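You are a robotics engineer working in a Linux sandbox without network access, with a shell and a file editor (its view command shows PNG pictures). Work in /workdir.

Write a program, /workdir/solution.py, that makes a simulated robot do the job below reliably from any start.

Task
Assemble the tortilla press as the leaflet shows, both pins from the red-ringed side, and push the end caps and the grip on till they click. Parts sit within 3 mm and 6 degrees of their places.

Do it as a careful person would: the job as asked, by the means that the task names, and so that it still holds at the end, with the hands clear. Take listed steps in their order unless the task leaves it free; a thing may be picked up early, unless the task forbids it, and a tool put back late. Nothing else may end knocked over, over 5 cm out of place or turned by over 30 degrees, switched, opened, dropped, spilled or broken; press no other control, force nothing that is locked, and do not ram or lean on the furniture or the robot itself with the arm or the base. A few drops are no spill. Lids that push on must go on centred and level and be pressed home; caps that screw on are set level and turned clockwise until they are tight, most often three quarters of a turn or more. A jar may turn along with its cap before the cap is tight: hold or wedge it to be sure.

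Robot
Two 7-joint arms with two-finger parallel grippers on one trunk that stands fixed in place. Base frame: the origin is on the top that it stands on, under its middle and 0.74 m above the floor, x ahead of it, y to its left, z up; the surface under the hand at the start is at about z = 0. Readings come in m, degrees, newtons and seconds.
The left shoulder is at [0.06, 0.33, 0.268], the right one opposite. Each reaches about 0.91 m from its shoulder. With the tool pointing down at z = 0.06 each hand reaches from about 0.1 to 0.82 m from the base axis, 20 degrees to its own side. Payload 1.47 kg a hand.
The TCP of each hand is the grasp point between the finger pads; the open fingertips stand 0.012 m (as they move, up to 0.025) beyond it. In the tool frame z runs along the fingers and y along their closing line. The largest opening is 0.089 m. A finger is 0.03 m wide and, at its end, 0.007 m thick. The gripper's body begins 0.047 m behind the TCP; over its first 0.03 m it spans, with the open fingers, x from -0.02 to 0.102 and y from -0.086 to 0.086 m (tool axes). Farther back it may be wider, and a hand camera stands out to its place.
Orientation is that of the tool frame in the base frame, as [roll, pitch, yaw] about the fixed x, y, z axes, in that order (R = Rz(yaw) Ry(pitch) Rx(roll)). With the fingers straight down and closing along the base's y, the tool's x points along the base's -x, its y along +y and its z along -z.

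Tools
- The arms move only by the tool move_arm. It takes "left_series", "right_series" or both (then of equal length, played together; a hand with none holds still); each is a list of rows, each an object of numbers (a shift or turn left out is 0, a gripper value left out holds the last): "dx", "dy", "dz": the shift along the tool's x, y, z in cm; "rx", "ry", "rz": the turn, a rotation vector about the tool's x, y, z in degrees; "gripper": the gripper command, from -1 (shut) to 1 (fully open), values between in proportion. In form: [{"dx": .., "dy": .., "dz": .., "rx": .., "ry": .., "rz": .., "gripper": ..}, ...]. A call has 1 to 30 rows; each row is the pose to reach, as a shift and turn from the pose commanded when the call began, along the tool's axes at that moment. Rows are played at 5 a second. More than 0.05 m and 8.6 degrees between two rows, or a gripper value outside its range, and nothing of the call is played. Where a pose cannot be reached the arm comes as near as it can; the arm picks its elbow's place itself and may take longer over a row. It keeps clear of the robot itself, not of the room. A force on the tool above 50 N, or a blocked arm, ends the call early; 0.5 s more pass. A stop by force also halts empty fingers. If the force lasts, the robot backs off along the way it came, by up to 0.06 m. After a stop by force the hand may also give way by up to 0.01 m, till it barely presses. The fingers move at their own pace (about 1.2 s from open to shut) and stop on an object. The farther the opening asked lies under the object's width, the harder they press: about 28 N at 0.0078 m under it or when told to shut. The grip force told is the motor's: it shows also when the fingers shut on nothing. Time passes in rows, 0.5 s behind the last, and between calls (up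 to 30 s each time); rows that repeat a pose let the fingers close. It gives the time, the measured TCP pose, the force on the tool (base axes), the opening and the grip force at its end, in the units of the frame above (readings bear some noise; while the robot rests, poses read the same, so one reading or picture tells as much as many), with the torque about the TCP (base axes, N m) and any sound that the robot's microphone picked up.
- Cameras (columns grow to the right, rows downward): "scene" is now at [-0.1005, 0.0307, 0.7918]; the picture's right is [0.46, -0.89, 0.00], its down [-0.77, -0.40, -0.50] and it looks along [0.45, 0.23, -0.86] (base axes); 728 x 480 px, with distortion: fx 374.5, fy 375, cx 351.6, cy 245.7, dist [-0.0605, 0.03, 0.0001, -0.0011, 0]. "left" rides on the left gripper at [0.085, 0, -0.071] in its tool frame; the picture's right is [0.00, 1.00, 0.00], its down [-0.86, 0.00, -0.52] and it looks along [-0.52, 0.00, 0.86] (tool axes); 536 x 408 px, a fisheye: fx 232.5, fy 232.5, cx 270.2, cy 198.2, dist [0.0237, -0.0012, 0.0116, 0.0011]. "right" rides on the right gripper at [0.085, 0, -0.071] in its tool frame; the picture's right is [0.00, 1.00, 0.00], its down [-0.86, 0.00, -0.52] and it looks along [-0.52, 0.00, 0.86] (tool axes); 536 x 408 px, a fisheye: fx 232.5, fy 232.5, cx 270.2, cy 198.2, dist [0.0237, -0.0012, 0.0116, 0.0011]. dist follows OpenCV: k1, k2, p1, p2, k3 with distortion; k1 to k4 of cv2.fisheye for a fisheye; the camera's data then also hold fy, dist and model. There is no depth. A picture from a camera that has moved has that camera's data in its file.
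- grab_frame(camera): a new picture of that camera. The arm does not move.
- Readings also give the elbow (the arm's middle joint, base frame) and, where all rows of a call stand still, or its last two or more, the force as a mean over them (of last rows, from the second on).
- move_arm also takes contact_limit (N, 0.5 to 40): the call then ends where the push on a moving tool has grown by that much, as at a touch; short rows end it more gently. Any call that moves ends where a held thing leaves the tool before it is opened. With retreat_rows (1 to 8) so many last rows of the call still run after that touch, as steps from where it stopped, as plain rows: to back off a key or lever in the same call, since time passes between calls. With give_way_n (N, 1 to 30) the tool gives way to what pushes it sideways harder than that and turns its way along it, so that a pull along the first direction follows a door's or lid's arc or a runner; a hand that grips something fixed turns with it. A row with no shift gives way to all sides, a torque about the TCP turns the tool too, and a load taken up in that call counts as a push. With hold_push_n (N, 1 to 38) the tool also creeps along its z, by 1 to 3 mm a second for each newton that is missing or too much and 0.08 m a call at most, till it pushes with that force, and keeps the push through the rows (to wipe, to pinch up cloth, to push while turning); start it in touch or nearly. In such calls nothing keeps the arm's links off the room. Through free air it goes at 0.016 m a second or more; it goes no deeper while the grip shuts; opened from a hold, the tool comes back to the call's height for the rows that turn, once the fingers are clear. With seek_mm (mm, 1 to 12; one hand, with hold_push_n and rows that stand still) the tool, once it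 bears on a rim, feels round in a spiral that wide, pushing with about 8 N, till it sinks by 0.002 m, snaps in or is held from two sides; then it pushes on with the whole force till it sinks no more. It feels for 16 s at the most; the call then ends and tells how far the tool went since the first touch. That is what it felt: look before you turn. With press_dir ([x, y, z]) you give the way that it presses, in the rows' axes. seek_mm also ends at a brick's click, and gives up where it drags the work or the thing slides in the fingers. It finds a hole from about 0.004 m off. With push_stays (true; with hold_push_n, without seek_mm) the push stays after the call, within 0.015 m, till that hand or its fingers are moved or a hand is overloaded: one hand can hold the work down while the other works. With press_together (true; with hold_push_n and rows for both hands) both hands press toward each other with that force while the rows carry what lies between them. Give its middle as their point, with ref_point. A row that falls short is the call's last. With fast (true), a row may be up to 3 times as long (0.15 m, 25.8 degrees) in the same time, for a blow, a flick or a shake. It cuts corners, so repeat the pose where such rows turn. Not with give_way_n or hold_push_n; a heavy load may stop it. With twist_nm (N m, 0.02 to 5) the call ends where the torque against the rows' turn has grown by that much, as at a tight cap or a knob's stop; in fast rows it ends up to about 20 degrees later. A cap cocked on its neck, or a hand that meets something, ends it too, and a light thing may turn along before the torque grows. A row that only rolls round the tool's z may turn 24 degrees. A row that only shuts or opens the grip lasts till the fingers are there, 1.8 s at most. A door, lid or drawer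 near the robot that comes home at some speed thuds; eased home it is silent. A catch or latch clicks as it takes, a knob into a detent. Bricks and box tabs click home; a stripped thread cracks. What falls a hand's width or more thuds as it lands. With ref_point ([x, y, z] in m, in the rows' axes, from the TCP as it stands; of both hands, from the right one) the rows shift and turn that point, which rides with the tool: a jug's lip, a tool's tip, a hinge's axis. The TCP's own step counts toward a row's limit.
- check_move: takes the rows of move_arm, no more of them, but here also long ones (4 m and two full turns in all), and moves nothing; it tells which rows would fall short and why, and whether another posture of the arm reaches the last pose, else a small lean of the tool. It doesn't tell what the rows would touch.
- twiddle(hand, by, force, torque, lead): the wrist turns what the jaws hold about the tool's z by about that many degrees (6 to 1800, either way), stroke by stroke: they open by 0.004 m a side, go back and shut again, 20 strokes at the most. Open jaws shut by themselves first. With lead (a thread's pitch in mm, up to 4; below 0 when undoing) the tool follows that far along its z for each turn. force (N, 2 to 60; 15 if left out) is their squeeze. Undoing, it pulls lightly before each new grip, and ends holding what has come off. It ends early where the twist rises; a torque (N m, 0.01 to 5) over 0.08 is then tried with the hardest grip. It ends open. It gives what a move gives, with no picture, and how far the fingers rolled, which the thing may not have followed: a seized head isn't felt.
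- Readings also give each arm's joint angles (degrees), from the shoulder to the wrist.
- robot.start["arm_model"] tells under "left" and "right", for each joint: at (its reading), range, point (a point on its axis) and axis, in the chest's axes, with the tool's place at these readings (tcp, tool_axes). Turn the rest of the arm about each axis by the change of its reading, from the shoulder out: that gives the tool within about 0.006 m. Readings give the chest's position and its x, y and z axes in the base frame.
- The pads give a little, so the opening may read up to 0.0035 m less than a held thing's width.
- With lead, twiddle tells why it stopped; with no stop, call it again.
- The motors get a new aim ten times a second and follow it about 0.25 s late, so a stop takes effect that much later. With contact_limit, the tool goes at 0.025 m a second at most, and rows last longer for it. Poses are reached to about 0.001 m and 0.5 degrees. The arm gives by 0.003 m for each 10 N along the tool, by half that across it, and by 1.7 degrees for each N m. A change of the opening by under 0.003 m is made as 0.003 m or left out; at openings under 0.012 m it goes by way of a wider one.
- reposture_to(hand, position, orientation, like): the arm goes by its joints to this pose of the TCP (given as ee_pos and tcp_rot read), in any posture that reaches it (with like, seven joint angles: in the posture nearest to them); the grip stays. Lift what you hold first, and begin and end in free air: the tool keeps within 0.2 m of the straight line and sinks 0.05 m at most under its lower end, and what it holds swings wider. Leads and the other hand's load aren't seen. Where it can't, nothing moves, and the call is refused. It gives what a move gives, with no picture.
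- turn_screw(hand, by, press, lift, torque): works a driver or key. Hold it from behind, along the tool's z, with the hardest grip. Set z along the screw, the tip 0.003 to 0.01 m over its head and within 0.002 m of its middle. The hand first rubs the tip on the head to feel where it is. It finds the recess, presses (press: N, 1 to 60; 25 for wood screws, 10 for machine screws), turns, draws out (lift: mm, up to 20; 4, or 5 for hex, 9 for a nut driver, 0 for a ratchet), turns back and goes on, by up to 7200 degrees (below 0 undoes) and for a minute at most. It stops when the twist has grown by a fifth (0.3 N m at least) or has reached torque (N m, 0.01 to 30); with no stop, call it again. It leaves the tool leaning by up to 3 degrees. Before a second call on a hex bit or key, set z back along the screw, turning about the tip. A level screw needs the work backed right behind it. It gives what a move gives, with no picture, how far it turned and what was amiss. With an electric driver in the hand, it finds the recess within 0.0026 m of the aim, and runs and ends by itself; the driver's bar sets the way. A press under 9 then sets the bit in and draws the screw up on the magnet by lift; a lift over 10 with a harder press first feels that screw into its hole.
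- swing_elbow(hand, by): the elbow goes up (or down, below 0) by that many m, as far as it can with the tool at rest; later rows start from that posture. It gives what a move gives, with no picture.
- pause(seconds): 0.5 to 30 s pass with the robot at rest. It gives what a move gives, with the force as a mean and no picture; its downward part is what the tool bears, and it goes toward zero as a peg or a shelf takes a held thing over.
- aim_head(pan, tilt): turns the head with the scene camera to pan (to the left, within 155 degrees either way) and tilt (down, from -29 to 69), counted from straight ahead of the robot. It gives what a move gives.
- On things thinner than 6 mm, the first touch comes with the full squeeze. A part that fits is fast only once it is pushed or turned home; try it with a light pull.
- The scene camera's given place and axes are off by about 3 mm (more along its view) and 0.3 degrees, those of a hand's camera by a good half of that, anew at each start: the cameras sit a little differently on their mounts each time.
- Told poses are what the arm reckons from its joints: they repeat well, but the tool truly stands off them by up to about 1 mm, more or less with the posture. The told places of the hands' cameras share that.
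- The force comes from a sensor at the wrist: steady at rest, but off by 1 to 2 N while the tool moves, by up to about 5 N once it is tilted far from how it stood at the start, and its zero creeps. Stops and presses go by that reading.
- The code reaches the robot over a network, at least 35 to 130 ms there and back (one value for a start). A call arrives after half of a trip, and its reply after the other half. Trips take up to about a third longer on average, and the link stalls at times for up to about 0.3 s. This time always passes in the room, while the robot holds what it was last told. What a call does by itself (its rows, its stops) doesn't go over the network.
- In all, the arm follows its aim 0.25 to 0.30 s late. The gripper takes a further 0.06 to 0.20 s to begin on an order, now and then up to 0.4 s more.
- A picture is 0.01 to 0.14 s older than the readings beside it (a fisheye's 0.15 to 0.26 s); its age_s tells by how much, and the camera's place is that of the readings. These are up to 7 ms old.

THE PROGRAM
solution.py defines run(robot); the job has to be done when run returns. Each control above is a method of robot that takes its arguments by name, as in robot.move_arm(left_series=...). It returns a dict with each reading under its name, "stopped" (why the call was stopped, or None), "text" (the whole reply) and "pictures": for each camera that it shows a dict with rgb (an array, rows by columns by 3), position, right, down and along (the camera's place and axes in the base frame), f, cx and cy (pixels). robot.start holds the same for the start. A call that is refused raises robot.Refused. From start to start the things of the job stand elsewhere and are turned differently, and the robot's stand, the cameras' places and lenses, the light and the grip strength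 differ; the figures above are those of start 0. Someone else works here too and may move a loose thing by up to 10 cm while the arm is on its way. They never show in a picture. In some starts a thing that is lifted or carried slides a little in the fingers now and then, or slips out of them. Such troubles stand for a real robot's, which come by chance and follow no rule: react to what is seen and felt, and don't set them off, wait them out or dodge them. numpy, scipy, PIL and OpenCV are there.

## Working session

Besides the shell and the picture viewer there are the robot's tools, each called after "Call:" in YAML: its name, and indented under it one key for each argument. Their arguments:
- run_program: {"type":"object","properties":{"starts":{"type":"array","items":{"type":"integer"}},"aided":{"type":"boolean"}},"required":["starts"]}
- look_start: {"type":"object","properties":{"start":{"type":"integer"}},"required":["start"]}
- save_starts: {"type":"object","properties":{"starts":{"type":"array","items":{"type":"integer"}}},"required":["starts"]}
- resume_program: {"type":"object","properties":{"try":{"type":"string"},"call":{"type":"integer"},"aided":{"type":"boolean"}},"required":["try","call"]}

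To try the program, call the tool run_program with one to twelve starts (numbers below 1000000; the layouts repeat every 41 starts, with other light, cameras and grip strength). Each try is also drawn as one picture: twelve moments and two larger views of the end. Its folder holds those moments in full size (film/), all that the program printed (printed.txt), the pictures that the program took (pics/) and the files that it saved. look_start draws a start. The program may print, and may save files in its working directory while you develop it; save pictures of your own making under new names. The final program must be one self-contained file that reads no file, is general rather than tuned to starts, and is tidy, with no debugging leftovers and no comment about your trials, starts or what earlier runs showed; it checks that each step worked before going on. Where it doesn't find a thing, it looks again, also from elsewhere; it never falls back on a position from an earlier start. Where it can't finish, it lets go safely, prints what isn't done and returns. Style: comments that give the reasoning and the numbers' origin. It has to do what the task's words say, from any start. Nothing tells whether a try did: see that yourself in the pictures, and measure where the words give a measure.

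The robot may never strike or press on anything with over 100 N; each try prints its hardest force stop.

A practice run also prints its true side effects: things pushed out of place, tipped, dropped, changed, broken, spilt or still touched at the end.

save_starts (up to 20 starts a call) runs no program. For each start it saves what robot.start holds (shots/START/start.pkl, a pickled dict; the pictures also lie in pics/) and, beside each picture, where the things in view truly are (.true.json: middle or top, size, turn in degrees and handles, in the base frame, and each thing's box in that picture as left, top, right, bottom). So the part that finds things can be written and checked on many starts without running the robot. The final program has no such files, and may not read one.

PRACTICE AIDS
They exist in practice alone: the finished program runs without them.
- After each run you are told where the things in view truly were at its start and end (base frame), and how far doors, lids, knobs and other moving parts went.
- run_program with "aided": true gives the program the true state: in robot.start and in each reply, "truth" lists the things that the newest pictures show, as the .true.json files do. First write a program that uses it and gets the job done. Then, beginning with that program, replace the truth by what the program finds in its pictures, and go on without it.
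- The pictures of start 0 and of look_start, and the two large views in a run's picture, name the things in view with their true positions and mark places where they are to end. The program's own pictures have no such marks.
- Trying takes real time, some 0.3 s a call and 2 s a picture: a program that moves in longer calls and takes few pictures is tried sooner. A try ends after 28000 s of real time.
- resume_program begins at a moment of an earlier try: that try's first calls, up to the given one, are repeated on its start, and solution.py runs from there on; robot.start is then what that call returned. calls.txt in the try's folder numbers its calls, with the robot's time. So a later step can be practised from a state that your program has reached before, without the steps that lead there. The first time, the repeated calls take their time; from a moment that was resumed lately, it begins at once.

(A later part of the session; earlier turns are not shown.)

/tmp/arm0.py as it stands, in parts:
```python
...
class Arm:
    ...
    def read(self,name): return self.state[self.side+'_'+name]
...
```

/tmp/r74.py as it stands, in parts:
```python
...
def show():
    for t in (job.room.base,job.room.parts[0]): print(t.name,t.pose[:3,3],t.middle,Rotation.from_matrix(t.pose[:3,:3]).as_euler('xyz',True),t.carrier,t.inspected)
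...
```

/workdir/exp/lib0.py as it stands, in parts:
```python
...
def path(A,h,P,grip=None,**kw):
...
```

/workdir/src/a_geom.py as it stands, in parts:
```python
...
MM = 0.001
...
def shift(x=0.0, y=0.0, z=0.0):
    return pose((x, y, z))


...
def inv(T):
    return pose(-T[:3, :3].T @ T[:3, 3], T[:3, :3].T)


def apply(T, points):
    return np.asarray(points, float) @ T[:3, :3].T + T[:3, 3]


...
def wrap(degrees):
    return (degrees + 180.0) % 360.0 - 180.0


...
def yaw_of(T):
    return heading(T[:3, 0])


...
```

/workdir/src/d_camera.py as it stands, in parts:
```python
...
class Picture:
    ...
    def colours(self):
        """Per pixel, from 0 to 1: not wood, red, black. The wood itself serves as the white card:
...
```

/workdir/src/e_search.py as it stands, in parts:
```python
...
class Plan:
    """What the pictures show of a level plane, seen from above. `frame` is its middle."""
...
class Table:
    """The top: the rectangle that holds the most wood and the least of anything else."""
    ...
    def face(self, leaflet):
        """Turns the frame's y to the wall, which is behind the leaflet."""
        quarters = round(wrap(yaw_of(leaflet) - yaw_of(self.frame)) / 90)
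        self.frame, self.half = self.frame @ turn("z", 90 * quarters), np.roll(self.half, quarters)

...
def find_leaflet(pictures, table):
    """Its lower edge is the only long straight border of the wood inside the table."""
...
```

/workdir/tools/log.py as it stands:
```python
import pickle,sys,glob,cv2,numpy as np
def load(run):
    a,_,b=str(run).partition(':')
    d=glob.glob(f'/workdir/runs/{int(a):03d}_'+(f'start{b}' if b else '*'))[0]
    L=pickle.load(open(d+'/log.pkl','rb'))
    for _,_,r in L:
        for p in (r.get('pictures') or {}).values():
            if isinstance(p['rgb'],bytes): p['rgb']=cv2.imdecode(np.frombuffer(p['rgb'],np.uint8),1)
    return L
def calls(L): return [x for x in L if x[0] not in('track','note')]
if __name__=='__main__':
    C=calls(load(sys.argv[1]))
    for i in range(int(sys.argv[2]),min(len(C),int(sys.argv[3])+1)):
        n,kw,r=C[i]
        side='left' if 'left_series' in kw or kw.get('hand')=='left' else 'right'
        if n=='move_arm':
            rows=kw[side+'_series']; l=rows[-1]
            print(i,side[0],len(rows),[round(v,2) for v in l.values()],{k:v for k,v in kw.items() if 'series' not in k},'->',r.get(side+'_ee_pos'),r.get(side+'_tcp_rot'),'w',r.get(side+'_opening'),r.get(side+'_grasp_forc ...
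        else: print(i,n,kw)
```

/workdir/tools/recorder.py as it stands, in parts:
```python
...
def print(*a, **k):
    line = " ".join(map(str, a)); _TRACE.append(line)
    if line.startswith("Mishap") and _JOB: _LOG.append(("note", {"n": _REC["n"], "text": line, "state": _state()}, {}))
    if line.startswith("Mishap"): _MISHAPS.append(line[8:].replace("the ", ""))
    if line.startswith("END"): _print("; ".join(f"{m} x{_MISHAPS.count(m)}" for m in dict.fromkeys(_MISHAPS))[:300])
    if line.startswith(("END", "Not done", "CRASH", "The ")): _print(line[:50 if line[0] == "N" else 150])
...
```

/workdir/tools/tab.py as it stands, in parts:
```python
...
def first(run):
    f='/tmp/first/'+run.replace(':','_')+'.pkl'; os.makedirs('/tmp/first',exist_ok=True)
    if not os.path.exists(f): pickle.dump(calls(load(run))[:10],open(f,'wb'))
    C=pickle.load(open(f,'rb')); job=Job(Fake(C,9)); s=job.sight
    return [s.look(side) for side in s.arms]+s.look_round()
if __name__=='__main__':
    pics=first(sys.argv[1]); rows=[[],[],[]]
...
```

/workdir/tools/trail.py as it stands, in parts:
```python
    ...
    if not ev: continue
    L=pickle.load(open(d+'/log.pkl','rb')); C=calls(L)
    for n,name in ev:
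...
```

```bash
cd /workdir && cat src/j_sight.py && cat tools/wall.py && ls runs | wc -l && ls runs | tail -30 && ls /tmp/first | wc -l; ls shots | wc -l
```

```text
# ----------------------------------------------------------------------------
# Looking: finding the things, and measuring them again before each use
# ----------------------------------------------------------------------------

# The share of a thing's edges that must show where they should: to find it, and to know it again.
# Plain parts show nearly all of theirs; on the base, metal often stands against metal.
FOUND = {BASES: 0.45, PLATES: 0.6, LINERS: 0.75, LEVERS: 0.6, GRIPS: 0.75, PINS: 0.6, CAPS: 0.75}
KNOWN = {BASES: 0.45, PLATES: 0.6, LINERS: 0.7, LEVERS: 0.4, GRIPS: 0.7, PINS: 0.6, CAPS: 0.78}


class Sight:
    def __init__(self, link, room, arms):
        self.link, self.room, self.arms = link, room, arms
        self.mounts = {side: np.eye(4) for side in arms}
        self.finger_views = {side: [] for side in arms}

    def look(self, camera):
        """A picture with its camera's true place, and with the robot's own body masked out.
        Its `near` twin is for what the hand holds, which nothing but that hand can hide."""
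        data = self.link.call("grab_frame", camera=camera)["pictures"][camera]
        picture = Picture(data)
        if camera in self.arms:
            self.arms[camera].pose = picture.frame @ inv(CAMERA)
            self.calibrate(self.arms[camera], data)
            picture.frame = picture.frame @ self.mounts[camera]
            picture.cover(apply(self.arms[camera].pose, piece) for piece in hand_outline(self.arms[camera].opening))
        picture.near = copy.copy(picture)
        for arm in self.arms.values():
            middles, radii = arm.posture.balls()
            first = -6 if arm.side == camera else 0
            picture.cover_balls(middles[0, first:], radii[first:])
            picture.cover(apply(shift(*SHOULDER[arm.side][:2]), solid.corners) for solid in COLUMN.solids)
        picture.cover(solid.corners for solid in POLE.solids)
        return picture

    def calibrate(self, arm, data):
        """The cameras sit up to 3 mm off on their mounts. The open fingers show by how much."""
        views, nominal = self.finger_views[arm.side], pose(CAMERA[:3, 3])
        if arm.opening > OPEN - 0.5 * MM and len(views) < 5:
            views.append(Picture(data, CAMERA))
            seen = Fit(FINGER_EDGES, nominal, views, (2, 2, 2, 0.17, 0.17, 0.17), 16).pose
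            self.mounts[arm.side] = inv(CAMERA) @ nominal @ inv(seen) @ CAMERA

    def look_round(self):
        pictures = []
        for pan in (-45, 0, 45):
            self.link.call("aim_head", pan=pan, tilt=60)
            pictures.append(self.look("scene"))
        return pictures

    def view(self, points, normal, height):
        """Takes a hand that holds nothing large to where it sees the most of a face at these points, and looks."""
        options, aim = [], points.mean(0) * (1, 1, 0) + height * UP
        offsets = np.linspace(-1, 1, 5) * (0.08 + height)
        # The hands stay ahead of the robot's feet; between these and the camera's pole it is too tight.
        aim[0] = max(aim[0], 0.1)
        poses = np.array([upright(aim + (x, y, 0), yaw) for x in offsets for y in offsets for yaw in range(0, 360, 30)
                          if aim[0] + x >= 0.1])
        for side, arm in self.arms.items():
            if arm.gripping and (arm.load is None or arm.load.kind in (LINERS, PLATES)):
                continue
            lens, posture, gain = copy.copy(self.finger_views[side][0]), Posture(side, poses), []
            lens.cover(hand_outline(OPEN))
            for T in poses:
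                lens.frame = T @ CAMERA
                shown = lens.shows(lens.project(points), border=40) & ~POLE.hides(lens.frame[:3, 3], points)
                gain.append(np.mean(np.sqrt(lens.density(points, normal)) * shown))
            cost = (self.room.strain(side, poses, OPEN) + np.abs(posture.roll - arm.posture.roll[0]) / 400
                    + np.linalg.norm(poses[:, :3, 3] - arm.pose[:3, 3], axis=1) - 25 * (height + 0.07) * np.array(gain))
            if arm.other.gripping:
                cost += 2
                cost[apart(posture.balls(), arm.other.posture.balls())[:, 0] < 0.04] = np.inf
            options += [(c, side, T) for c, T, g in zip(cost, poses, gain) if np.isfinite(c) and g > 0]
        for _ in range(4):
            if not options:
                break
            _, side, T = min(options, key=lambda option: option[0])
            with contextlib.suppress(Mishap):
                self.arms[side].go(T, None if self.arms[side].gripping else OPEN)
                return self.look(side)
            options = [option for option in options if option[1] != side or gap(option[2], T)[0] > 0.02]
        return None

    def fill_in(self, pictures, sought=None):
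        """Adds the hands' views of those stretches of the table that the pictures miss or show too small:
        of the wide ones, or, for a thing that is still sought, of every nook."""
        room, table = self.room, self.room.table
        points = Plan([], table.frame, table.half, 0.01).points
        wanted = np.min([np.linalg.norm((points - s)[..., :2], axis=-1) for s in SHOULDER.values()], 0) < 0.75
        if sought:
            screens = self.screens([sought])
            wanted &= room.distance(points, [sought]) > 0.01
        else:
            screens = [(LEAFLET, room.leaflet.pose)]
            wanted &= room.distance(points, room.parts + [room.base, room.rest]) > 0.03
            wanted &= apply(inv(room.leaflet.pose), points)[..., 1] < 0
        for _ in range(8 if sought else 5):
            # A cap needs some 6 pixels across to be noticed.
            wanted &= Plan(pictures, table.frame, table.half, 0.01, screens).density < 0.08
            if not ndimage.binary_erosion(wanted, np.ones((1, 1) if sought else (3, 3))).any():
                break
            unseen = ndimage.gaussian_filter(wanted.astype(float), 5) * wanted
            near = wanted & (np.linalg.norm(points - points.reshape(-1, 3)[unseen.argmax()], axis=-1) < 0.15)
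            pictures = pictures + list(filter(None, [self.view(points[near][::3], UP, 0.2)]))
            wanted &= ~near
        return pictures

    def survey(self):
        room = self.room
        pictures = [self.look(side) for side in self.arms] + self.look_round()
        room.table = Table(pictures)
        room.leaflet.put(find_leaflet(pictures, room.table).pose)
        room.table.face(room.leaflet.pose)
        missing = self.search([room.base] + room.parts, self.fill_in(pictures))
        for thing in missing:
            self.find(thing)
        self.place_rest()

    def place_rest(self):
        """The rest, wood on wood, hardly shows. It stands under the shafts of the two pins, 59 mm apart."""
        a, b = (part for part in self.room.parts if part.kind is PINS)
        if a.carrier is b.carrier is None and abs(np.linalg.norm(a.middle - b.middle) - 0.059) < 0.01:
            yaw = heading(a.middle - b.middle) + 90
            yaw += 180 * (abs(wrap(yaw - yaw_of(a.pose + b.pose))) > 90)
            self.room.rest.put(flat(*(a.middle + b.middle)[:2] / 2, yaw) @ pose(-PINS.middle))

    def screens(self, but):
        return [(t.shape, t.pose) for t in self.room.things if t not in but and t is not self.room.rest]

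    def search(self, things, pictures, around=None):
        """Looks for things all over the table, or within 0.14 m of a point. Gives those not found."""
        room, missing = self.room, list(things)
        frame, half = room.table.frame, room.table.half + 0.05
        if around is not None:
            frame, half = shift(*around[:2]), (0.3, 0.3)
        # The large things go first, to be masked out for the small ones. The three discs look alike
        # from afar, so each disc goes to the thing whose edges it fits best.
        for kinds in ((BASES, PLATES, LINERS), (LEVERS,), (GRIPS,), (PINS,), (CAPS,)):
            offers, unknown = [], missing + [t for t in room.parts if t.carrier in missing]
            for kind in kinds:
                if any(thing.kind is kind for thing in missing):
                    plan = Plan(pictures, frame @ shift(z=kind.level), half, screens=self.screens(unknown))
                    allowed = np.minimum(room.table.inside(plan.points),
                                         LEAFLET.distance(apply(inv(room.leaflet.pose), plan.points), 0.05)) > 0.02
                    if around is not None:
                        allowed &= np.linalg.norm((plan.points - around)[..., :2], axis=-1) < 0.14
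                    offers += self.offers(kind, plan, allowed, pictures, self.screens(unknown))
            taken = []
            for _, kind, T in sorted(offers, key=lambda offer: -offer[0]):
                thing = next((t for t in missing if t.kind is kind), None)
                if thing and all(np.linalg.norm(apply(T, kind.middle) - t.middle) > 0.6 * t.kind.size for t in taken):
                    thing.put(T)
                    thing.inspected = kind in (LINERS, PLATES)
                    missing.remove(thing)
                    taken.append(thing)
        return missing

    def stances(self, kind, spot):
        """One view hardly tells a pin's height. It is on the rest, unless that is known to stand elsewhere."""
        rest = self.room.rest
        if kind is PINS and (rest.offset is None or np.linalg.norm(
                np.abs(apply(inv(rest.pose), spot))[:2] - (0.008, 0.029)) < 0.02):
            return [1]
        return range(len(kind.stances))

    def offers(self, kind, plan, allowed, pictures, screens):
        """Fits at the likeliest places. The footprint of a pin's head or a cap doesn't tell its direction. A pin's
        head fits either way round, so the amount of its matching edges decides, not their share."""
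        def fitted(T):
            return Fit(kind.shape, T, [picture], (6, 6, 0, 0, 0, 10), 16 if riders else 8, screens,
                       level(T @ pose(kind.middle)), riders)

        merit = Fit.evidence if kind is PINS else lambda fit: fit.score
        riders = self.room.riders if kind is BASES else ()
        all_round = {PINS: range(0, 360, 8), CAPS: range(0, 360, 30)}.get(kind)
        matches = plan.matches(kind.shape, kind.middle, kind.colour, allowed, 3, 360 if all_round else 6)
        for score, x, y, yaws in (match for match in matches if match[0] > 0.25):
            yaws = all_round or [*yaws[:3], yaws[0] + 180]
            if riders:
                # They blur the base's footprint, so its last pose and turns close to it are tried too.
                yaws += [yaw_of(self.room.base.pose) + turned for turned in range(-20, 21, 10)]
            poses = [kind.lying(x, y, yaw, stance) for stance in self.stances(kind, (x, y, 0)) for yaw in yaws]
            poses += [self.room.base.pose] if riders else []
            picture = max(pictures, key=lambda p: Edges(p, kind.shape, poses[0], 1, screens).weight.sum())
            fit = max(map(fitted, poses), key=merit)
            fit = max(fit, fitted(kind.turned(fit.pose, 180)), key=merit)
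            if fit.score > FOUND[kind]:
                yield score * fit.score, kind, fit.pose

    def search_near(self, thing, picture):
        """Whether the picture shows the thing near its last place. A large part may have fallen onto the press,
        and the press may have been moved meanwhile."""
        room, last = self.room, thing.pose
        beside_press = thing.kind in LARGE and np.linalg.norm((thing.middle - room.base.middle)[:2]) < 0.3
        found = not self.search([thing], [picture], thing.middle)
        if not beside_press or found and gap(thing.pose, room.settled(thing, thing.pose))[0] < 0.002:
            return found
        if not self.track_base(picture):
            with room.without(thing):
                self.search([room.base], [picture], room.base.middle)
        return self.search_on_press(thing, picture, last) or found

    def search_on_press(self, part, picture, last):
        """Tries the ways in which the part can lie on the press within 6 cm and 15 degrees of its last pose."""
        def fitted(x, y, yaw, spread, reach):
            T = self.room.settled(part, kind.lying(x, y, yaw))
            return Fit(kind.shape, T, [picture], spread, reach, self.screens([part]), level(T @ pose(kind.middle)))

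        kind, offsets = part.kind, np.arange(-0.06, 0.07, 0.02)
        fits = sorted((fitted(*apply(last, kind.middle)[:2] + (x, y), yaw_of(last) + turned, (10, 10, 0, 0, 0, 8), 16)
                       for x in offsets for y in offsets for turned in (0, 15, -15)), key=Fit.evidence)
        best = max((fitted(*apply(fit.pose, kind.middle)[:2], yaw_of(fit.pose), (5, 5, 2, 2, 2, 4), 8)
                    for fit in fits[-12:]), key=Fit.evidence)
        if best.score > KNOWN[kind]:
            raised = apply(best.pose, kind.middle)[2] - kind.stances[0][2, 3]
            part.put(best.pose, self.room.base if raised > 0.004 else None)
        return best.score > KNOWN[kind]

    def find(self, thing, picture=None):
        """Finds a thing that isn't where it was: nearby first, then anywhere, from all sides."""
        thing.inspected = False
        if thing.offset is not None:
            if picture and not self.search([thing], [picture], thing.middle):
                return
            picture = self.view(thing.middle + 0.06 * ring("z", (0, 0, 0), 0, 1, 8), UP, 0.2)
            if picture and self.search_near(thing, picture):
                return
        pictures = self.fill_in(self.look_round())
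        if self.search([thing], pictures) and self.search([thing], self.fill_in(pictures, thing)):
            raise Mishap(f"the {thing.name} is nowhere to be seen")

    def track(self, thing, picture, tight, loose, pivot=None, guesses=(), sure=0, doubt=None):
        """Measures a thing again. It is taken to be within `tight` of its last pose, unless it fits clearly
        better within `loose`: one view can't tell all freedoms apart. Guesses (pose, reach, the gain that they
        need) are tried while the score is poor or under `sure`, or if that pose was a rough one. Tells whether
        the thing is there, or None if too little of its place shows or the score lies in the range of `doubt`."""
        on_metal = thing.kind is PLATES and thing.carrier is self.room.base
        screens, known = self.screens([thing]), KNOWN[BASES if on_metal else thing.kind]
        pivot = level(thing.pose @ pose(thing.kind.middle)) if pivot is None else pivot
        # Looking far for edges, a faint one may be taken over by a strong neighbour.
        near, far = (Fit(thing.shape, thing.pose, [picture], tight, reach, screens, pivot) for reach in (2, 6))
        best = far if far.score > near.score + 0.03 else near
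        if best.count < 12:
            return None
        for T, reach, gain in itertools.chain([(thing.pose, 16, 0.05)], guesses):
            fit = Fit(thing.shape, T, [picture], loose, reach, screens, pivot)
            if fit.score > best.score + gain and fit.count > 0.5 * best.count:
                best = fit
            if best.score > max(known + 0.15, sure) and thing.inspected:
                break
        if doubt and doubt[0] < best.score < doubt[1]:
            return None
        if best.score > known:
            lying_lever = thing.kind is LEVERS and not isinstance(thing.carrier, Arm)
            thing.put(self.endwise(picture, best.pose, screens) if lying_lever else best.pose, thing.carrier)
        return bool(best.score > known)

    def endwise(self, picture, T, screens):
        """The lever's long edges fit anywhere along it, and the gleam on its eye can pass for the bar's end.
        So it is slid along with only the edges across it counting. To move it takes 2.5 more of their samples."""
        def evidence(slid):
            edges = Edges(picture, LEVER, slid, 2, screens)
            crosswise = edges.weight * (np.abs(LEVER.tangents[edges.index, 1]) < 0.7)
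            return crosswise @ (np.minimum(edges.pull(slid, 0.9)[2], 1) - 0.3)

        shifts = np.arange(-24, 25) * 0.75 * MM
        found = np.array([evidence(T @ shift(0, by)) for by in shifts])
        return T @ shift(0, shifts[found.argmax()]) if found.max() > found[22:27].max() + 2.5 else T

    def track_lying(self, part, picture):
        """On the table a lever scores over 0.85; moved along itself, it still gets 0.6 by its long edges."""
        slides = range(-120, 121, 15) if part.kind is LEVERS and part.carrier is None else ()
        guesses = ((part.pose @ shift(0, by * MM), 16, 0.05) for by in slides)
        return self.track(part, picture, (3, 3, 0, 0, 0, 4), (8, 8, 0, 0, 0, 10), guesses=guesses, sure=0.85)

    def track_base(self, picture):
        """Once the plate hides most of the base, what lies on it helps to find it again."""
        base = self.room.base

        def guesses():
            yield Fit(BASE, base.pose, [picture], (8, 8, 0, 0, 0, 4), 16, self.screens(self.room.press),
                      riders=self.room.riders).pose, 8, 0.05
            for x, y, yaw in itertools.product((0, -0.006, 0.006), (0, -0.006, 0.006), (0, -2.5, 2.5)):
                yield base.pose @ flat(x, y, yaw), 4, 0.05

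        # A plate held over it shades the few edges that still show, and the shadow's border may pass for one.
        # A base that has moved scores under 0.2.
        shaded = any(arm.load and arm.load.kind is PLATES for arm in self.arms.values())
        found = self.track(base, picture, (1.5, 1.5, 0.3, 0, 0, 0.5), (8, 8, 0.3, 0, 0, 4), guesses=guesses(),
                           doubt=(0.3, 0.7) if shaded else None)
        # It stands on the table; its measured height only takes up the camera's own error.
        base.put(flat(*base.pose[:2, 3], yaw_of(base.pose), np.clip(base.pose[2, 3], -0.8 * MM, 0.8 * MM)))
        return found

    def track_load(self, arm, picture):
        """The jaws centre a part and square it, but between them its weight may make it sink and tip.
        From above that hardly shows on a narrow part, so there it is only believed on strong evidence."""
        part = arm.load
        pads = level(arm.pose @ shift(z=fingertip(arm.opening) - 0.008))
        tips = [0] if part.kind is CAPS else (0, 7, -7, 14, -14, 22, -22, 32)
        guesses = ((pads @ shift(z=-sunk * MM) @ turn("y", tipped) @ inv(pads) @ part.pose, 8, 0.1)
                   for tipped in tips for sunk in (0, 6, 12))
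        # Flat flanks lie truer in the pads than a picture can tell.
        askew = 0 if part.kind in (PLATES, LINERS) else 0.5
        sinking, tipping = {CAPS: (6, 1.5), LEVERS: (1.5, 1)}.get(part.kind, (6, 6))
        tight, loose = (0.4, 0.3, 0.7, 0, 0.5, askew), (1, 0.5, sinking, 0, tipping, 2 * askew)
        if part.kind is PINS:
            # Its tip sinks by 1.3 mm a degree, and a good fit, which scores over 0.85, tells its slope to a degree.
            return self.track(part, picture.near, (1, 0.5, 3, 0, 4, 1), loose, pads, guesses, sure=0.85)
        return self.track(part, picture.near, tight, loose, pads, guesses)

    def hole(self, picture, T):
        """How much darker the middle of the end face at T is than its rim; None if it doesn't show."""
        inner, outer = (apply(T, np.vstack([ring("x", (0, 0, 0), 0, r, 12) for r in radii]) * MM)
                        for radii in ((1, 2.5), (7, 8)))
        if T[:3, 0] @ unit(picture.frame[:3, 3] - T[:3, 3]) < 0.35 or not picture.shows(picture.project(outer)).all():
            return None
        inner, outer = (np.median(picture.sample(picture.tones, picture.project(p))[:, 0]) for p in (inner, outer))
        return 1 - (inner + 3) / (outer + 3)

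    def roundness(self, picture, T):
        """How much the tone varies across the lever where its spigot would be: on the flat bar it doesn't."""
        points = [[(x, y, 5.5) for x in range(-3, 4)] for y in range(-222, -181, 5)]
        tones = picture.sample(picture.tones, picture.project(apply(T, np.array(points) * MM)))
        return np.median(np.linalg.norm(tones.std(1), axis=-1)) / (tones[..., 0].mean() + 20)

    def open_end(self, part, picture):
        """Caps and the grip are alike at both ends but for the hole, and a cap is about as long as it is thick.
        So each end is looked at in turn, till the hole shows: its middle is 0.4 to 0.8 darker than its rim."""
        def refit(T):
            return Fit(part.shape, T, [picture], (2, 2, 0, 0, 0, 4), 8, self.screens([part])).pose

        ends = [refit(part.kind.turned(part.pose, a)) for a in ((0, 180, 90, 270) if part.kind is CAPS else (0, 180))]
        darkness = [self.hole(picture, T) for T in ends]
        for k, T in enumerate(ends):
            if darkness[k] is None and max(d or 0 for d in darkness) < 0.45:
                picture = self.view(T[None, :3, 3], T[:3, 0], 0.07)
                if picture:
                    ends[k] = refit(T)
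                    darkness[k] = self.hole(picture, ends[k])
        return ends[int(np.argmax([0.25 if d is None else d for d in darkness]))]

    def inspect(self, part):
        """A close look, which also tells which end is which."""
        height = 0.06 + 0.4 * np.ptp(part.shape.hull, axis=0).max()
        for _ in range(3):
            picture = self.view(apply(part.pose, part.shape.hull), UP, height)
            before = part.middle
            if picture is None or not self.search_near(part, picture):
                self.find(part)
                picture = None
            elif np.linalg.norm(part.middle - before) < 0.03:
                break
        if picture and part.kind in (CAPS, GRIPS):
            part.put(self.open_end(part, picture))
        elif picture and part.kind is LEVERS and part.carrier is None:
            part.put(max((part.pose, LEVERS.turned(part.pose, 180)), key=lambda T: self.roundness(picture, T)))
        elif picture and part.kind is BASES:
            self.track_base(picture)
        elif part.kind is PINS:
            self.place_rest()
        part.inspected = True

    def review(self, spot):
        """Where a hand has met something, the things within its girth and a move's 10 cm are in doubt."""
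        for thing in [self.room.base] + self.room.parts:
            if thing.carrier is None and thing.offset is not None:
                if thing.shape.distance(apply(inv(thing.pose), spot[None]), 0)[0] < 0.18:
                    thing.inspected = False
                    if thing.kind is not BASES:
                        self.inspect(thing)
"""Wall gaps of the real and the planned arm at the end of each move."""
import sys,glob,pickle,os; sys.path.insert(0,'/workdir/tools')
from replay import *
rows=[]
cache=pickle.load(open('/tmp/walls.pkl','rb')) if os.path.exists('/tmp/walls.pkl') else {}
for d in sorted(sum([glob.glob(f'/workdir/runs/{int(r):03d}_*') for r in sys.argv[1:]],[])):
    run=d.split('/')[-1].replace('_start',':'); C=calls(load(run))
    if run not in cache:
        ns={'__name__':'sol'}; exec(compile(''.join(open(f).read() for f in sorted(glob.glob('/workdir/src/*.py'))),'sol','exec'),ns)
        job=ns['Job'](Fake(C,9)); s=job.sight
        pics=[s.look(side) for side in s.arms]+s.look_round(); t=ns['Table'](pics); L=ns['find_leaflet'](pics,t).pose; t.face(L)
        cache[run]=(t.frame,t.half,L); pickle.dump(cache,open('/tmp/walls.pkl','wb'))
    if 'Posture' not in globals():
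        ns={'__name__':'sol'}; exec(compile(''.join(open(f).read() for f in sorted(glob.glob('/workdir/src/*.py'))),'sol','exec'),ns)
        globals().update({k:v for k,v in ns.items() if not k.startswith('__') and k not in ('run','print')})
    F,half,L=cache[run]; wall=lambda p: half[1]-apply(inv(F),p)[...,1]
    out=[]
    for n,(name,kw,r) in enumerate(C):
        for side in SHOULDER:
            if side+'_ee_pos' not in r or not (n==0 or side+'_series' in kw or kw.get('hand')==side): continue
            T=pose(r[side+'_ee_pos'],Rotation.from_euler('xyz',r[side+'_tcp_rot'],True).as_matrix())
            g=[]
            for e in (r[side+'_elbow'],None):
                m,ra=Posture(side,T,r[side+'_opening'],e).balls(); g.append(wall(m[0])-ra)
            out.append((g[0][:HAND_BALLS].min(),g[0][HAND_BALLS:].min(),g[0][HAND_BALLS+5],g[1][HAND_BALLS+5],abs(r[side+'_joint angles'][2]),n))
    o=np.array(out); k=o[:,2].argmin()
    print(run,'yaw %4.0f shoulder %.2f leaflet %.3f | hand %.3f #%d arm %.3f #%d elbow %.3f (nat %.3f j3 %.0f) nat-min %.3f | j3>60: %d >100: %d max %.0f'%(yaw_of(F),min(wall(s) for s in SHOULDER.values()),wall(L[:3,3]),o[:,0].min(),o[o[:,0].argmin(),5],o[:,1].min(),o[o[:,1].argmin(),5],o[k,2],o[k,3],o[k,4],o[:,3].min(),(o[:,4]>60).sum(),(o[:,4]>100).sum(),o[:,4].max()),
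      'LEANT' if any('leant' in (c[2].get('text') or '') for c in C) else '')
195
032_start104
032_start105
032_start106
032_start107
032_start108
032_start109
032_start110
032_start111
032_start112
032_start113
033_start103
033_start124
033_start129
033_start140
033_start144
033_start148
033_start150
033_start151
033_start153
034_start114
034_start115
034_start148
034_start165
034_start181
034_start185
034_start189
034_start191
034_start192
034_start194
034_start235
1
44
```

```bash
cd /workdir && export OMP_NUM_THREADS=1 OPENBLAS_NUM_THREADS=1 && cat tools/replay.py && cat > tools/tab2.py <<'EOF'
"""Table estimate for all logged runs."""
import sys; sys.argv=sys.argv[:]; exec(open('/workdir/tools/tab.py').read().split("if __name__")[0])
import time
out={}
for d in sorted(glob.glob('/workdir/runs/*_start*')):
    run=d.split('/')[-1].replace('_start',':')
    if not os.path.exists(d+'/log.pkl'): continue
    try:
        pics=first(run)
    except Exception as e:
        print(run,'skip',repr(e)[:60]); continue
    t=Table(pics); L=find_leaflet(pics,t).pose; t.face(L)
    st=int(run.split(':')[1])
    out[run]=(t.frame,t.half,L)
    print(run,'lay',st%41,'yaw %.0f'%yaw_of(t.frame),'c',t.frame[:2,3].round(3),'half',t.half.round(3),'wall %.3f'%(t.half[1]+ (t.frame[:2,1]@t.frame[:2,3])),'leaf %.3f'%(t.half[1]-apply(inv(t.frame),L[:3,3])[1]),'leafyaw %.1f'%wrap(yaw_of(L)-yaw_of(t.frame)),flush=True)
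pickle.dump(out,open(sys.argv[1],'wb'))
EOF
timeout 570 python3 tools/tab2.py /tmp/tab_old.pkl > /tmp/tab_old.txt 2>&1; sort -k3,3n -s /tmp/tab_old.txt | cut -c1-130
```

```text
"""Replays a run's calls to its own solution.py (or the current src). Stops at the k-th Mishap made; gives the frames."""
import sys,glob; sys.path.insert(0,'/workdir/tools')
from log import *
class Stop(BaseException): pass
class Fake:
    class Refused(Exception): pass
    def __init__(s,C,upto): s.C,s.k,s.start,s.upto=C,0,C[0][2],upto
    def __getattr__(s,name):
        def call(**kw):
            s.k+=1
            if s.k>=len(s.C) or s.k>s.upto: raise Stop('end')
            if s.C[s.k][0]!=name: raise Stop(f'diverged at {s.k}: {name} vs {s.C[s.k][0]}')
            if 'refused' in s.C[s.k][2]: raise s.Refused(s.C[s.k][2]['refused'])
            return s.C[s.k][2]
        return call
def replay(run,mishap=None,upto=10**9,current=False,nth=1):
    a,b=run.split(':'); ns={'__name__':'sol'}
    src=''.join(open(f).read() for f in sorted(glob.glob('/workdir/src/*.py'))) if current else open(f'/workdir/runs/{int(a):03d}_start{b}/solution.py').read().split('# ---- development only')[0]
    exec(compile(src,'sol','exec'),ns); ns['print']=lambda *a,**k:None
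    count=[0]
    def init(self,text):
        Exception.__init__(self,text)
        if mishap and mishap in text and not {'view','retire'}&{f.function for f in __import__('inspect').stack(0)}:
            count[0]+=1
            if count[0]==nth: raise Stop(text)
    ns['Mishap'].__init__=init
    robot=Fake(calls(load(run)),upto); job=ns['Job'](robot); frames={}
    try: job.assemble()
    except Stop as e:
        print('stopped at call',robot.k,e); tb=e.__traceback__
        while tb: frames[tb.tb_frame.f_code.co_name]=dict(tb.tb_frame.f_locals); tb=tb.tb_next
    np.set_printoptions(precision=3,suppress=True,linewidth=200)
    return ns,job,frames
Traceback (most recent call last):
  File "/workdir/tools/tab2.py", line 9, in <module>
    pics=first(run)
  File "<string>", line 9, in first
  File "sol", line 1468, in look
  File "sol", line 950, in call
  File "/workdir/tools/replay.py", line 12, in call
    if s.C[s.k][0]!=name: raise Stop(f'diverged at {s.k}: {name} vs {s.C[s.k][0]}')
                          ^^^^^^^^^^^^^^^^^^^^^^^^^^^^^^^^^^^^^^^^^^^^^^^^^^^^^^^^^
replay.Stop: diverged at 1: grab_frame vs move_arm
```

```bash
cd /workdir && export OMP_NUM_THREADS=1 OPENBLAS_NUM_THREADS=1 && sed -i 's/except Exception as e:/except BaseException as e:/' tools/tab2.py && timeout 570 python3 tools/tab2.py /tmp/tab_old.pkl > /tmp/tab_old.txt 2>&1; grep -c skip /tmp/tab_old.txt; grep -v skip /tmp/tab_old.txt | sort -k3,3n -s | cut -c1-130 | awk '!s[$1 ~ /:/ ? substr($1,5) : $1]++'
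```

```text
74
024:0 lay 0 yaw -90 c [0.372 0.246] half [0.651 0.429] wall 0.801 leaf 0.152 leafyaw -1.4
029:82 lay 0 yaw -90 c [0.366 0.249] half [0.648 0.429] wall 0.795 leaf 0.152 leafyaw -2.8
024:42 lay 1 yaw -45 c [ 0.366 -0.129] half [0.651 0.426] wall 0.593 leaf 0.128 leafyaw 3.3
026:1 lay 1 yaw -45 c [ 0.368 -0.132] half [0.648 0.426] wall 0.593 leaf 0.128 leafyaw 3.3
029:83 lay 1 yaw -45 c [ 0.366 -0.129] half [0.651 0.426] wall 0.593 leaf 0.130 leafyaw 3.5
033:124 lay 1 yaw -45 c [ 0.366 -0.129] half [0.657 0.426] wall 0.593 leaf 0.131 leafyaw 3.8
034:165 lay 1 yaw -45 c [ 0.364 -0.127] half [0.654 0.426] wall 0.593 leaf 0.128 leafyaw 3.3
024:43 lay 2 yaw -90 c [ 0.366 -0.15 ] half [0.651 0.429] wall 0.795 leaf 0.133 leafyaw -1.1
029:84 lay 2 yaw -90 c [ 0.366 -0.15 ] half [0.651 0.429] wall 0.795 leaf 0.132 leafyaw -0.9
024:44 lay 3 yaw -90 c [ 0.273 -0.246] half [0.651 0.426] wall 0.699 leaf 0.128 leafyaw -0.3
029:85 lay 3 yaw -90 c [ 0.267 -0.252] half [0.651 0.426] wall 0.693 leaf 0.130 leafyaw -0.6
029:86 lay 4 yaw -90 c [0.264 0.255] half [0.654 0.429] wall 0.693 leaf 0.140 leafyaw 2.3
024:46 lay 5 yaw -90 c [ 0.375 -0.252] half [0.651 0.432] wall 0.807 leaf 0.163 leafyaw 0.7
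029:87 lay 5 yaw -90 c [ 0.369 -0.252] half [0.651 0.426] wall 0.795 leaf 0.156 leafyaw 0.3
024:47 lay 6 yaw -90 c [ 0.267 -0.249] half [0.654 0.426] wall 0.693 leaf 0.142 leafyaw -6.8
029:88 lay 6 yaw -90 c [ 0.267 -0.255] half [0.648 0.426] wall 0.693 leaf 0.143 leafyaw -6.6
033:129 lay 6 yaw -90 c [ 0.264 -0.255] half [0.648 0.429] wall 0.693 leaf 0.145 leafyaw -6.3
024:48 lay 7 yaw -90 c [0.264 0.252] half [0.651 0.429] wall 0.693 leaf 0.113 leafyaw 0.2
029:89 lay 7 yaw -90 c [0.267 0.249] half [0.648 0.426] wall 0.693 leaf 0.112 leafyaw 0.0
024:49 lay 8 yaw -90 c [ 0.369 -0.153] half [0.648 0.426] wall 0.795 leaf 0.125 leafyaw 2.1
026:8 lay 8 yaw -90 c [ 0.363 -0.156] half [0.651 0.432] wall 0.795 leaf 0.126 leafyaw 2.2
031:90 lay 8 yaw -90 c [ 0.372 -0.15 ] half [0.651 0.429] wall 0.801 leaf 0.131 leafyaw 1.9
024:50 lay 9 yaw -90 c [ 0.27  -0.249] half [0.654 0.423] wall 0.693 leaf 0.143 leafyaw -4.9
031:91 lay 9 yaw -90 c [ 0.264 -0.252] half [0.651 0.429] wall 0.693 leaf 0.145 leafyaw -4.1
024:51 lay 10 yaw -90 c [0.27  0.252] half [0.651 0.423] wall 0.693 leaf 0.124 leafyaw -2.4
031:92 lay 10 yaw -90 c [0.267 0.243] half [0.654 0.426] wall 0.693 leaf 0.117 leafyaw -1.1
025:52 lay 11 yaw -90 c [0.27  0.246] half [0.651 0.423] wall 0.693 leaf 0.137 leafyaw -4.1
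031:93 lay 11 yaw -90 c [0.267 0.246] half [0.651 0.426] wall 0.693 leaf 0.140 leafyaw -4.3
025:53 lay 12 yaw -90 c [ 0.315 -0.201] half [0.648 0.426] wall 0.741 leaf 0.181 leafyaw -2.9
031:94 lay 12 yaw -90 c [ 0.324 -0.201] half [0.654 0.429] wall 0.753 leaf 0.181 leafyaw -2.6
025:54 lay 13 yaw -90 c [0.264 0.252] half [0.651 0.429] wall 0.693 leaf 0.148 leafyaw -2.9
031:95 lay 13 yaw -90 c [0.264 0.243] half [0.648 0.423] wall 0.687 leaf 0.141 leafyaw -3.3
025:55 lay 14 yaw -90 c [ 0.363 -0.252] half [0.651 0.426] wall 0.789 leaf 0.150 leafyaw -10.0
031:96 lay 14 yaw -90 c [ 0.366 -0.249] half [0.648 0.429] wall 0.795 leaf 0.156 leafyaw -9.8
025:56 lay 15 yaw -90 c [ 0.369 -0.153] half [0.654 0.426] wall 0.795 leaf 0.136 leafyaw 3.9
026:15 lay 15 yaw -90 c [ 0.369 -0.156] half [0.651 0.426] wall 0.795 leaf 0.131 leafyaw 4.8
031:97 lay 15 yaw -90 c [ 0.372 -0.153] half [0.654 0.429] wall 0.801 leaf 0.139 leafyaw 3.3
025:57 lay 16 yaw -90 c [0.369 0.051] half [0.648 0.426] wall 0.795 leaf 0.135 leafyaw -3.6
031:98 lay 16 yaw -90 c [0.369 0.051] half [0.648 0.432] wall 0.801 leaf 0.137 leafyaw -3.9
025:58 lay 17 yaw -46 c [ 0.363 -0.135] half [0.654 0.429] wall 0.597 leaf 0.144 leafyaw -2.5
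031:99 lay 17 yaw -45 c [ 0.368 -0.136] half [0.651 0.423] wall 0.587 leaf 0.139 leafyaw -3.8
033:140 lay 17 yaw -45 c [ 0.364 -0.132] half [0.651 0.423] wall 0.587 leaf 0.141 leafyaw -3.4
034:181 lay 17 yaw -45 c [ 0.366 -0.129] half [0.651 0.426] wall 0.593 leaf 0.145 leafyaw -3.5
025:59 lay 18 yaw -90 c [0.267 0.246] half [0.651 0.426] wall 0.693 leaf 0.112 leafyaw 0.1
031:100 lay 18 yaw -90 c [0.264 0.249] half [0.648 0.429] wall 0.693 leaf 0.112 leafyaw 0.2
025:60 lay 19 yaw -90 c [0.264 0.249] half [0.648 0.429] wall 0.693 leaf 0.123 leafyaw 0.7
031:101 lay 19 yaw -90 c [0.27  0.249] half [0.648 0.423] wall 0.693 leaf 0.121 leafyaw 0.6
025:61 lay 20 yaw -90 c [ 0.219 -0.201] half [0.654 0.426] wall 0.645 leaf 0.145 leafyaw 0.3
032:102 lay 20 yaw -90 c [ 0.216 -0.201] half [0.654 0.429] wall 0.645 leaf 0.151 leafyaw 0.2
025:62 lay 21 yaw -45 c [ 0.366 -0.129] half [0.651 0.426] wall 0.593 leaf 0.148 leafyaw -4.5
032:103 lay 21 yaw -45 c [ 0.366 -0.125] half [0.648 0.423] wall 0.593 leaf 0.147 leafyaw -4.5
033:144 lay 21 yaw -45 c [ 0.366 -0.129] half [0.651 0.426] wall 0.593 leaf 0.148 leafyaw -4.7
034:185 lay 21 yaw -45 c [ 0.364 -0.127] half [0.654 0.426] wall 0.593 leaf 0.149 leafyaw -4.6
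025:63 lay 22 yaw -90 c [ 0.366 -0.15 ] half [0.651 0.429] wall 0.795 leaf 0.107 leafyaw 0.0
026:22 lay 22 yaw -90 c [ 0.366 -0.15 ] half [0.651 0.429] wall 0.795 leaf 0.111 leafyaw 0.0
032:104 lay 22 yaw -90 c [ 0.372 -0.147] half [0.654 0.429] wall 0.801 leaf 0.117 leafyaw 0.1
027:64 lay 23 yaw -90 c [0.27  0.249] half [0.654 0.429] wall 0.699 leaf 0.148 leafyaw 4.1
032:105 lay 23 yaw -90 c [0.27  0.252] half [0.651 0.429] wall 0.699 leaf 0.152 leafyaw 3.9
027:65 lay 24 yaw -90 c [0.267 0.249] half [0.648 0.426] wall 0.693 leaf 0.111 leafyaw 0.1
032:106 lay 24 yaw -90 c [0.27  0.249] half [0.654 0.429] wall 0.699 leaf 0.117 leafyaw 0.1
027:66 lay 25 yaw -45 c [ 0.368 -0.132] half [0.654 0.426] wall 0.593 leaf 0.120 leafyaw -0.7
032:107 lay 25 yaw -45 c [ 0.364 -0.127] half [0.654 0.426] wall 0.593 leaf 0.119 leafyaw -0.7
033:148 lay 25 yaw -45 c [ 0.366 -0.129] half [0.657 0.426] wall 0.593 leaf 0.123 leafyaw -0.9
034:189 lay 25 yaw -45 c [ 0.364 -0.127] half [0.654 0.426] wall 0.593 leaf 0.122 leafyaw -1.1
027:67 lay 26 yaw -90 c [0.267 0.246] half [0.651 0.426] wall 0.693 leaf 0.122 leafyaw 2.2
032:108 lay 26 yaw -90 c [0.267 0.246] half [0.651 0.426] wall 0.693 leaf 0.119 leafyaw 3.6
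024:27 lay 27 yaw -135 c [0.364 0.127] half [0.648 0.426] wall 0.593 leaf 0.162 leafyaw 3.8
027:68 lay 27 yaw -135 c [0.368 0.132] half [0.648 0.426] wall 0.593 leaf 0.161 leafyaw 3.7
032:109 lay 27 yaw -135 c [0.366 0.129] half [0.651 0.426] wall 0.593 leaf 0.161 leafyaw 3.5
033:150 lay 27 yaw -134 c [0.359 0.126] half [0.645 0.42 ] wall 0.591 leaf 0.149 leafyaw 2.4
034:191 lay 27 yaw -135 c [0.366 0.125] half [0.654 0.429] wall 0.599 leaf 0.167 leafyaw 3.8
027:69 lay 28 yaw -45 c [ 0.366 -0.125] half [0.654 0.429] wall 0.599 leaf 0.155 leafyaw 2.2
032:110 lay 28 yaw -45 c [ 0.366 -0.129] half [0.657 0.426] wall 0.593 leaf 0.152 leafyaw 2.0
033:151 lay 28 yaw -45 c [ 0.366 -0.134] half [0.654 0.423] wall 0.587 leaf 0.145 leafyaw 2.7
034:192 lay 28 yaw 0 c [ 0.117 -0.411] half [0.816 0.792] wall 0.381 leaf 0.091 leafyaw 44.8
026:29 lay 29 yaw -90 c [ 0.369 -0.15 ] half [0.645 0.426] wall 0.795 leaf 0.116 leafyaw 1.6
027:70 lay 29 yaw -90 c [ 0.363 -0.153] half [0.648 0.426] wall 0.789 leaf 0.120 leafyaw 1.2
032:111 lay 29 yaw -90 c [ 0.366 -0.147] half [0.648 0.429] wall 0.795 leaf 0.124 leafyaw 1.2
027:71 lay 30 yaw -45 c [ 0.366 -0.197] half [0.657 0.426] wall 0.545 leaf 0.165 leafyaw -6.2
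032:112 lay 30 yaw -45 c [ 0.368 -0.204] half [0.651 0.423] wall 0.539 leaf 0.158 leafyaw -4.9
033:153 lay 30 yaw -45 c [ 0.366 -0.206] half [0.651 0.426] wall 0.539 leaf 0.159 leafyaw -5.5
034:194 lay 30 yaw -45 c [ 0.364 -0.195] half [0.654 0.426] wall 0.545 leaf 0.163 leafyaw -5.9
034:235 lay 30 yaw -44 c [ 0.359 -0.203] half [0.654 0.426] wall 0.529 leaf 0.154 leafyaw -7.0
027:72 lay 31 yaw -90 c [ 0.363 -0.249] half [0.648 0.432] wall 0.795 leaf 0.139 leafyaw -1.4
032:113 lay 31 yaw -90 c [ 0.369 -0.252] half [0.651 0.426] wall 0.795 leaf 0.139 leafyaw -1.3
027:73 lay 32 yaw -90 c [ 0.369 -0.15 ] half [0.651 0.426] wall 0.795 leaf 0.125 leafyaw -0.2
034:114 lay 32 yaw -90 c [ 0.369 -0.15 ] half [0.651 0.426] wall 0.795 leaf 0.125 leafyaw -0.3
024:33 lay 33 yaw -90 c [0.264 0.249] half [0.648 0.429] wall 0.693 leaf 0.125 leafyaw 3.3
028:74 lay 33 yaw -90 c [0.273 0.252] half [0.651 0.426] wall 0.699 leaf 0.129 leafyaw 2.7
034:115 lay 33 yaw -90 c [0.27  0.255] half [0.654 0.429] wall 0.699 leaf 0.129 leafyaw 2.9
028:75 lay 34 yaw -90 c [ 0.366 -0.153] half [0.648 0.429] wall 0.795 leaf 0.119 leafyaw 0.1
028:76 lay 35 yaw -90 c [ 0.366 -0.249] half [0.654 0.429] wall 0.795 leaf 0.113 leafyaw -0.1
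028:77 lay 36 yaw -90 c [ 0.372 -0.249] half [0.654 0.429] wall 0.801 leaf 0.151 leafyaw -3.8
028:78 lay 37 yaw -90 c [ 0.363 -0.153] half [0.648 0.426] wall 0.789 leaf 0.127 leafyaw -2.9
028:79 lay 38 yaw -90 c [0.27  0.252] half [0.651 0.423] wall 0.693 leaf 0.113 leafyaw 0.4
028:80 lay 39 yaw -90 c [0.27  0.249] half [0.648 0.429] wall 0.699 leaf 0.117 leafyaw 0.0
028:81 lay 40 yaw -90 c [ 0.372 -0.051] half [0.654 0.429] wall 0.801 leaf 0.113 leafyaw 0.2
```

```bash
cd /workdir && export OMP_NUM_THREADS=1 OPENBLAS_NUM_THREADS=1 && grep -n "table\.\(half\|frame\)\|Table" src/*.py | grep -v "^src/e_search" ; grep -n "^POLE\|^COLUMN\|^SHOULDER" -A2 src/*.py; cat > tools/tab3.py <<'EOF'
import sys; exec(open('/workdir/tools/tab.py').read().split("if __name__")[0])
tiles=[]
for run in sys.argv[1:]:
    pics=first(run); plan=Plan(pics,shift(0.3,0,0),(1.2,1.2),6*MM)
    for p in pics: p.__dict__['colours']=p.rgb.astype(np.float32)/255
    rgb=Plan(pics,shift(0.3,0,0),(1.2,1.2),6*MM)
    v=np.where(plan.seen,1-plan.colours[...,0],0.5)
    tiles.append(np.vstack([np.uint8(rgb.colours*255),np.uint8(np.dstack([v,v,v*plan.seen])*255)]))
cv2.imwrite('/tmp/show.png',np.hstack(tiles)[...,::-1])
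EOF
python3 tools/tab3.py 34:192 33:151 34:235 33:150
```

```text
src/i_plan.py:103:        places = np.array([table.frame @ part.kind.lying(x, y, yaw)
src/i_plan.py:104:                           for x in np.arange(-table.half[0], table.half[0], 0.05)
src/i_plan.py:105:                           for y in np.arange(-table.half[1], table.half[1], 0.05) for yaw in range(0, 360, 45)])
src/j_sight.py:90:        points = Plan([], table.frame, table.half, 0.01).points
src/j_sight.py:101:            wanted &= Plan(pictures, table.frame, table.half, 0.01, screens).density < 0.08
src/j_sight.py:113:        room.table = Table(pictures)
src/j_sight.py:135:        frame, half = room.table.frame, room.table.half + 0.05
src/f_body.py:7:SHOULDER = {"left": np.array([0.06, 0.33, 0.268]), "right": np.array([0.06, -0.33, 0.268])}
src/f_body.py-8-OTHER = {"left": "right", "right": "left"}
src/f_body.py-9-OPEN = 0.0889               # the widest opening
--
src/f_body.py:12:COLUMN = Shape([lathe("z", (0, 0, 0), [(0, 66), (20, 66)], "white", 12),
src/f_body.py-13-                lathe("z", (0, 0, 0), [(20, 50), (190, 50)], "white", 12),
src/f_body.py-14-                lathe("z", (0, 0, 0), [(190, 60), (230, 72), (330, 72)], "white", 12)], (), 50)
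--
src/f_body.py:16:POLE = Shape([lathe("z", (0, 0, 0), [(0, 54), (50, 50), (60, 36), (90, 30)], "black", 12),
src/f_body.py-17-              box((-110, 67), (-26, 26), (90, 107), "black"),
src/f_body.py-18-              Solid([ring("z", (x, 0, 0), z, 30, 12) for x, z in ((-10, 90), (-150, 700))], "black")], (), 50)
```

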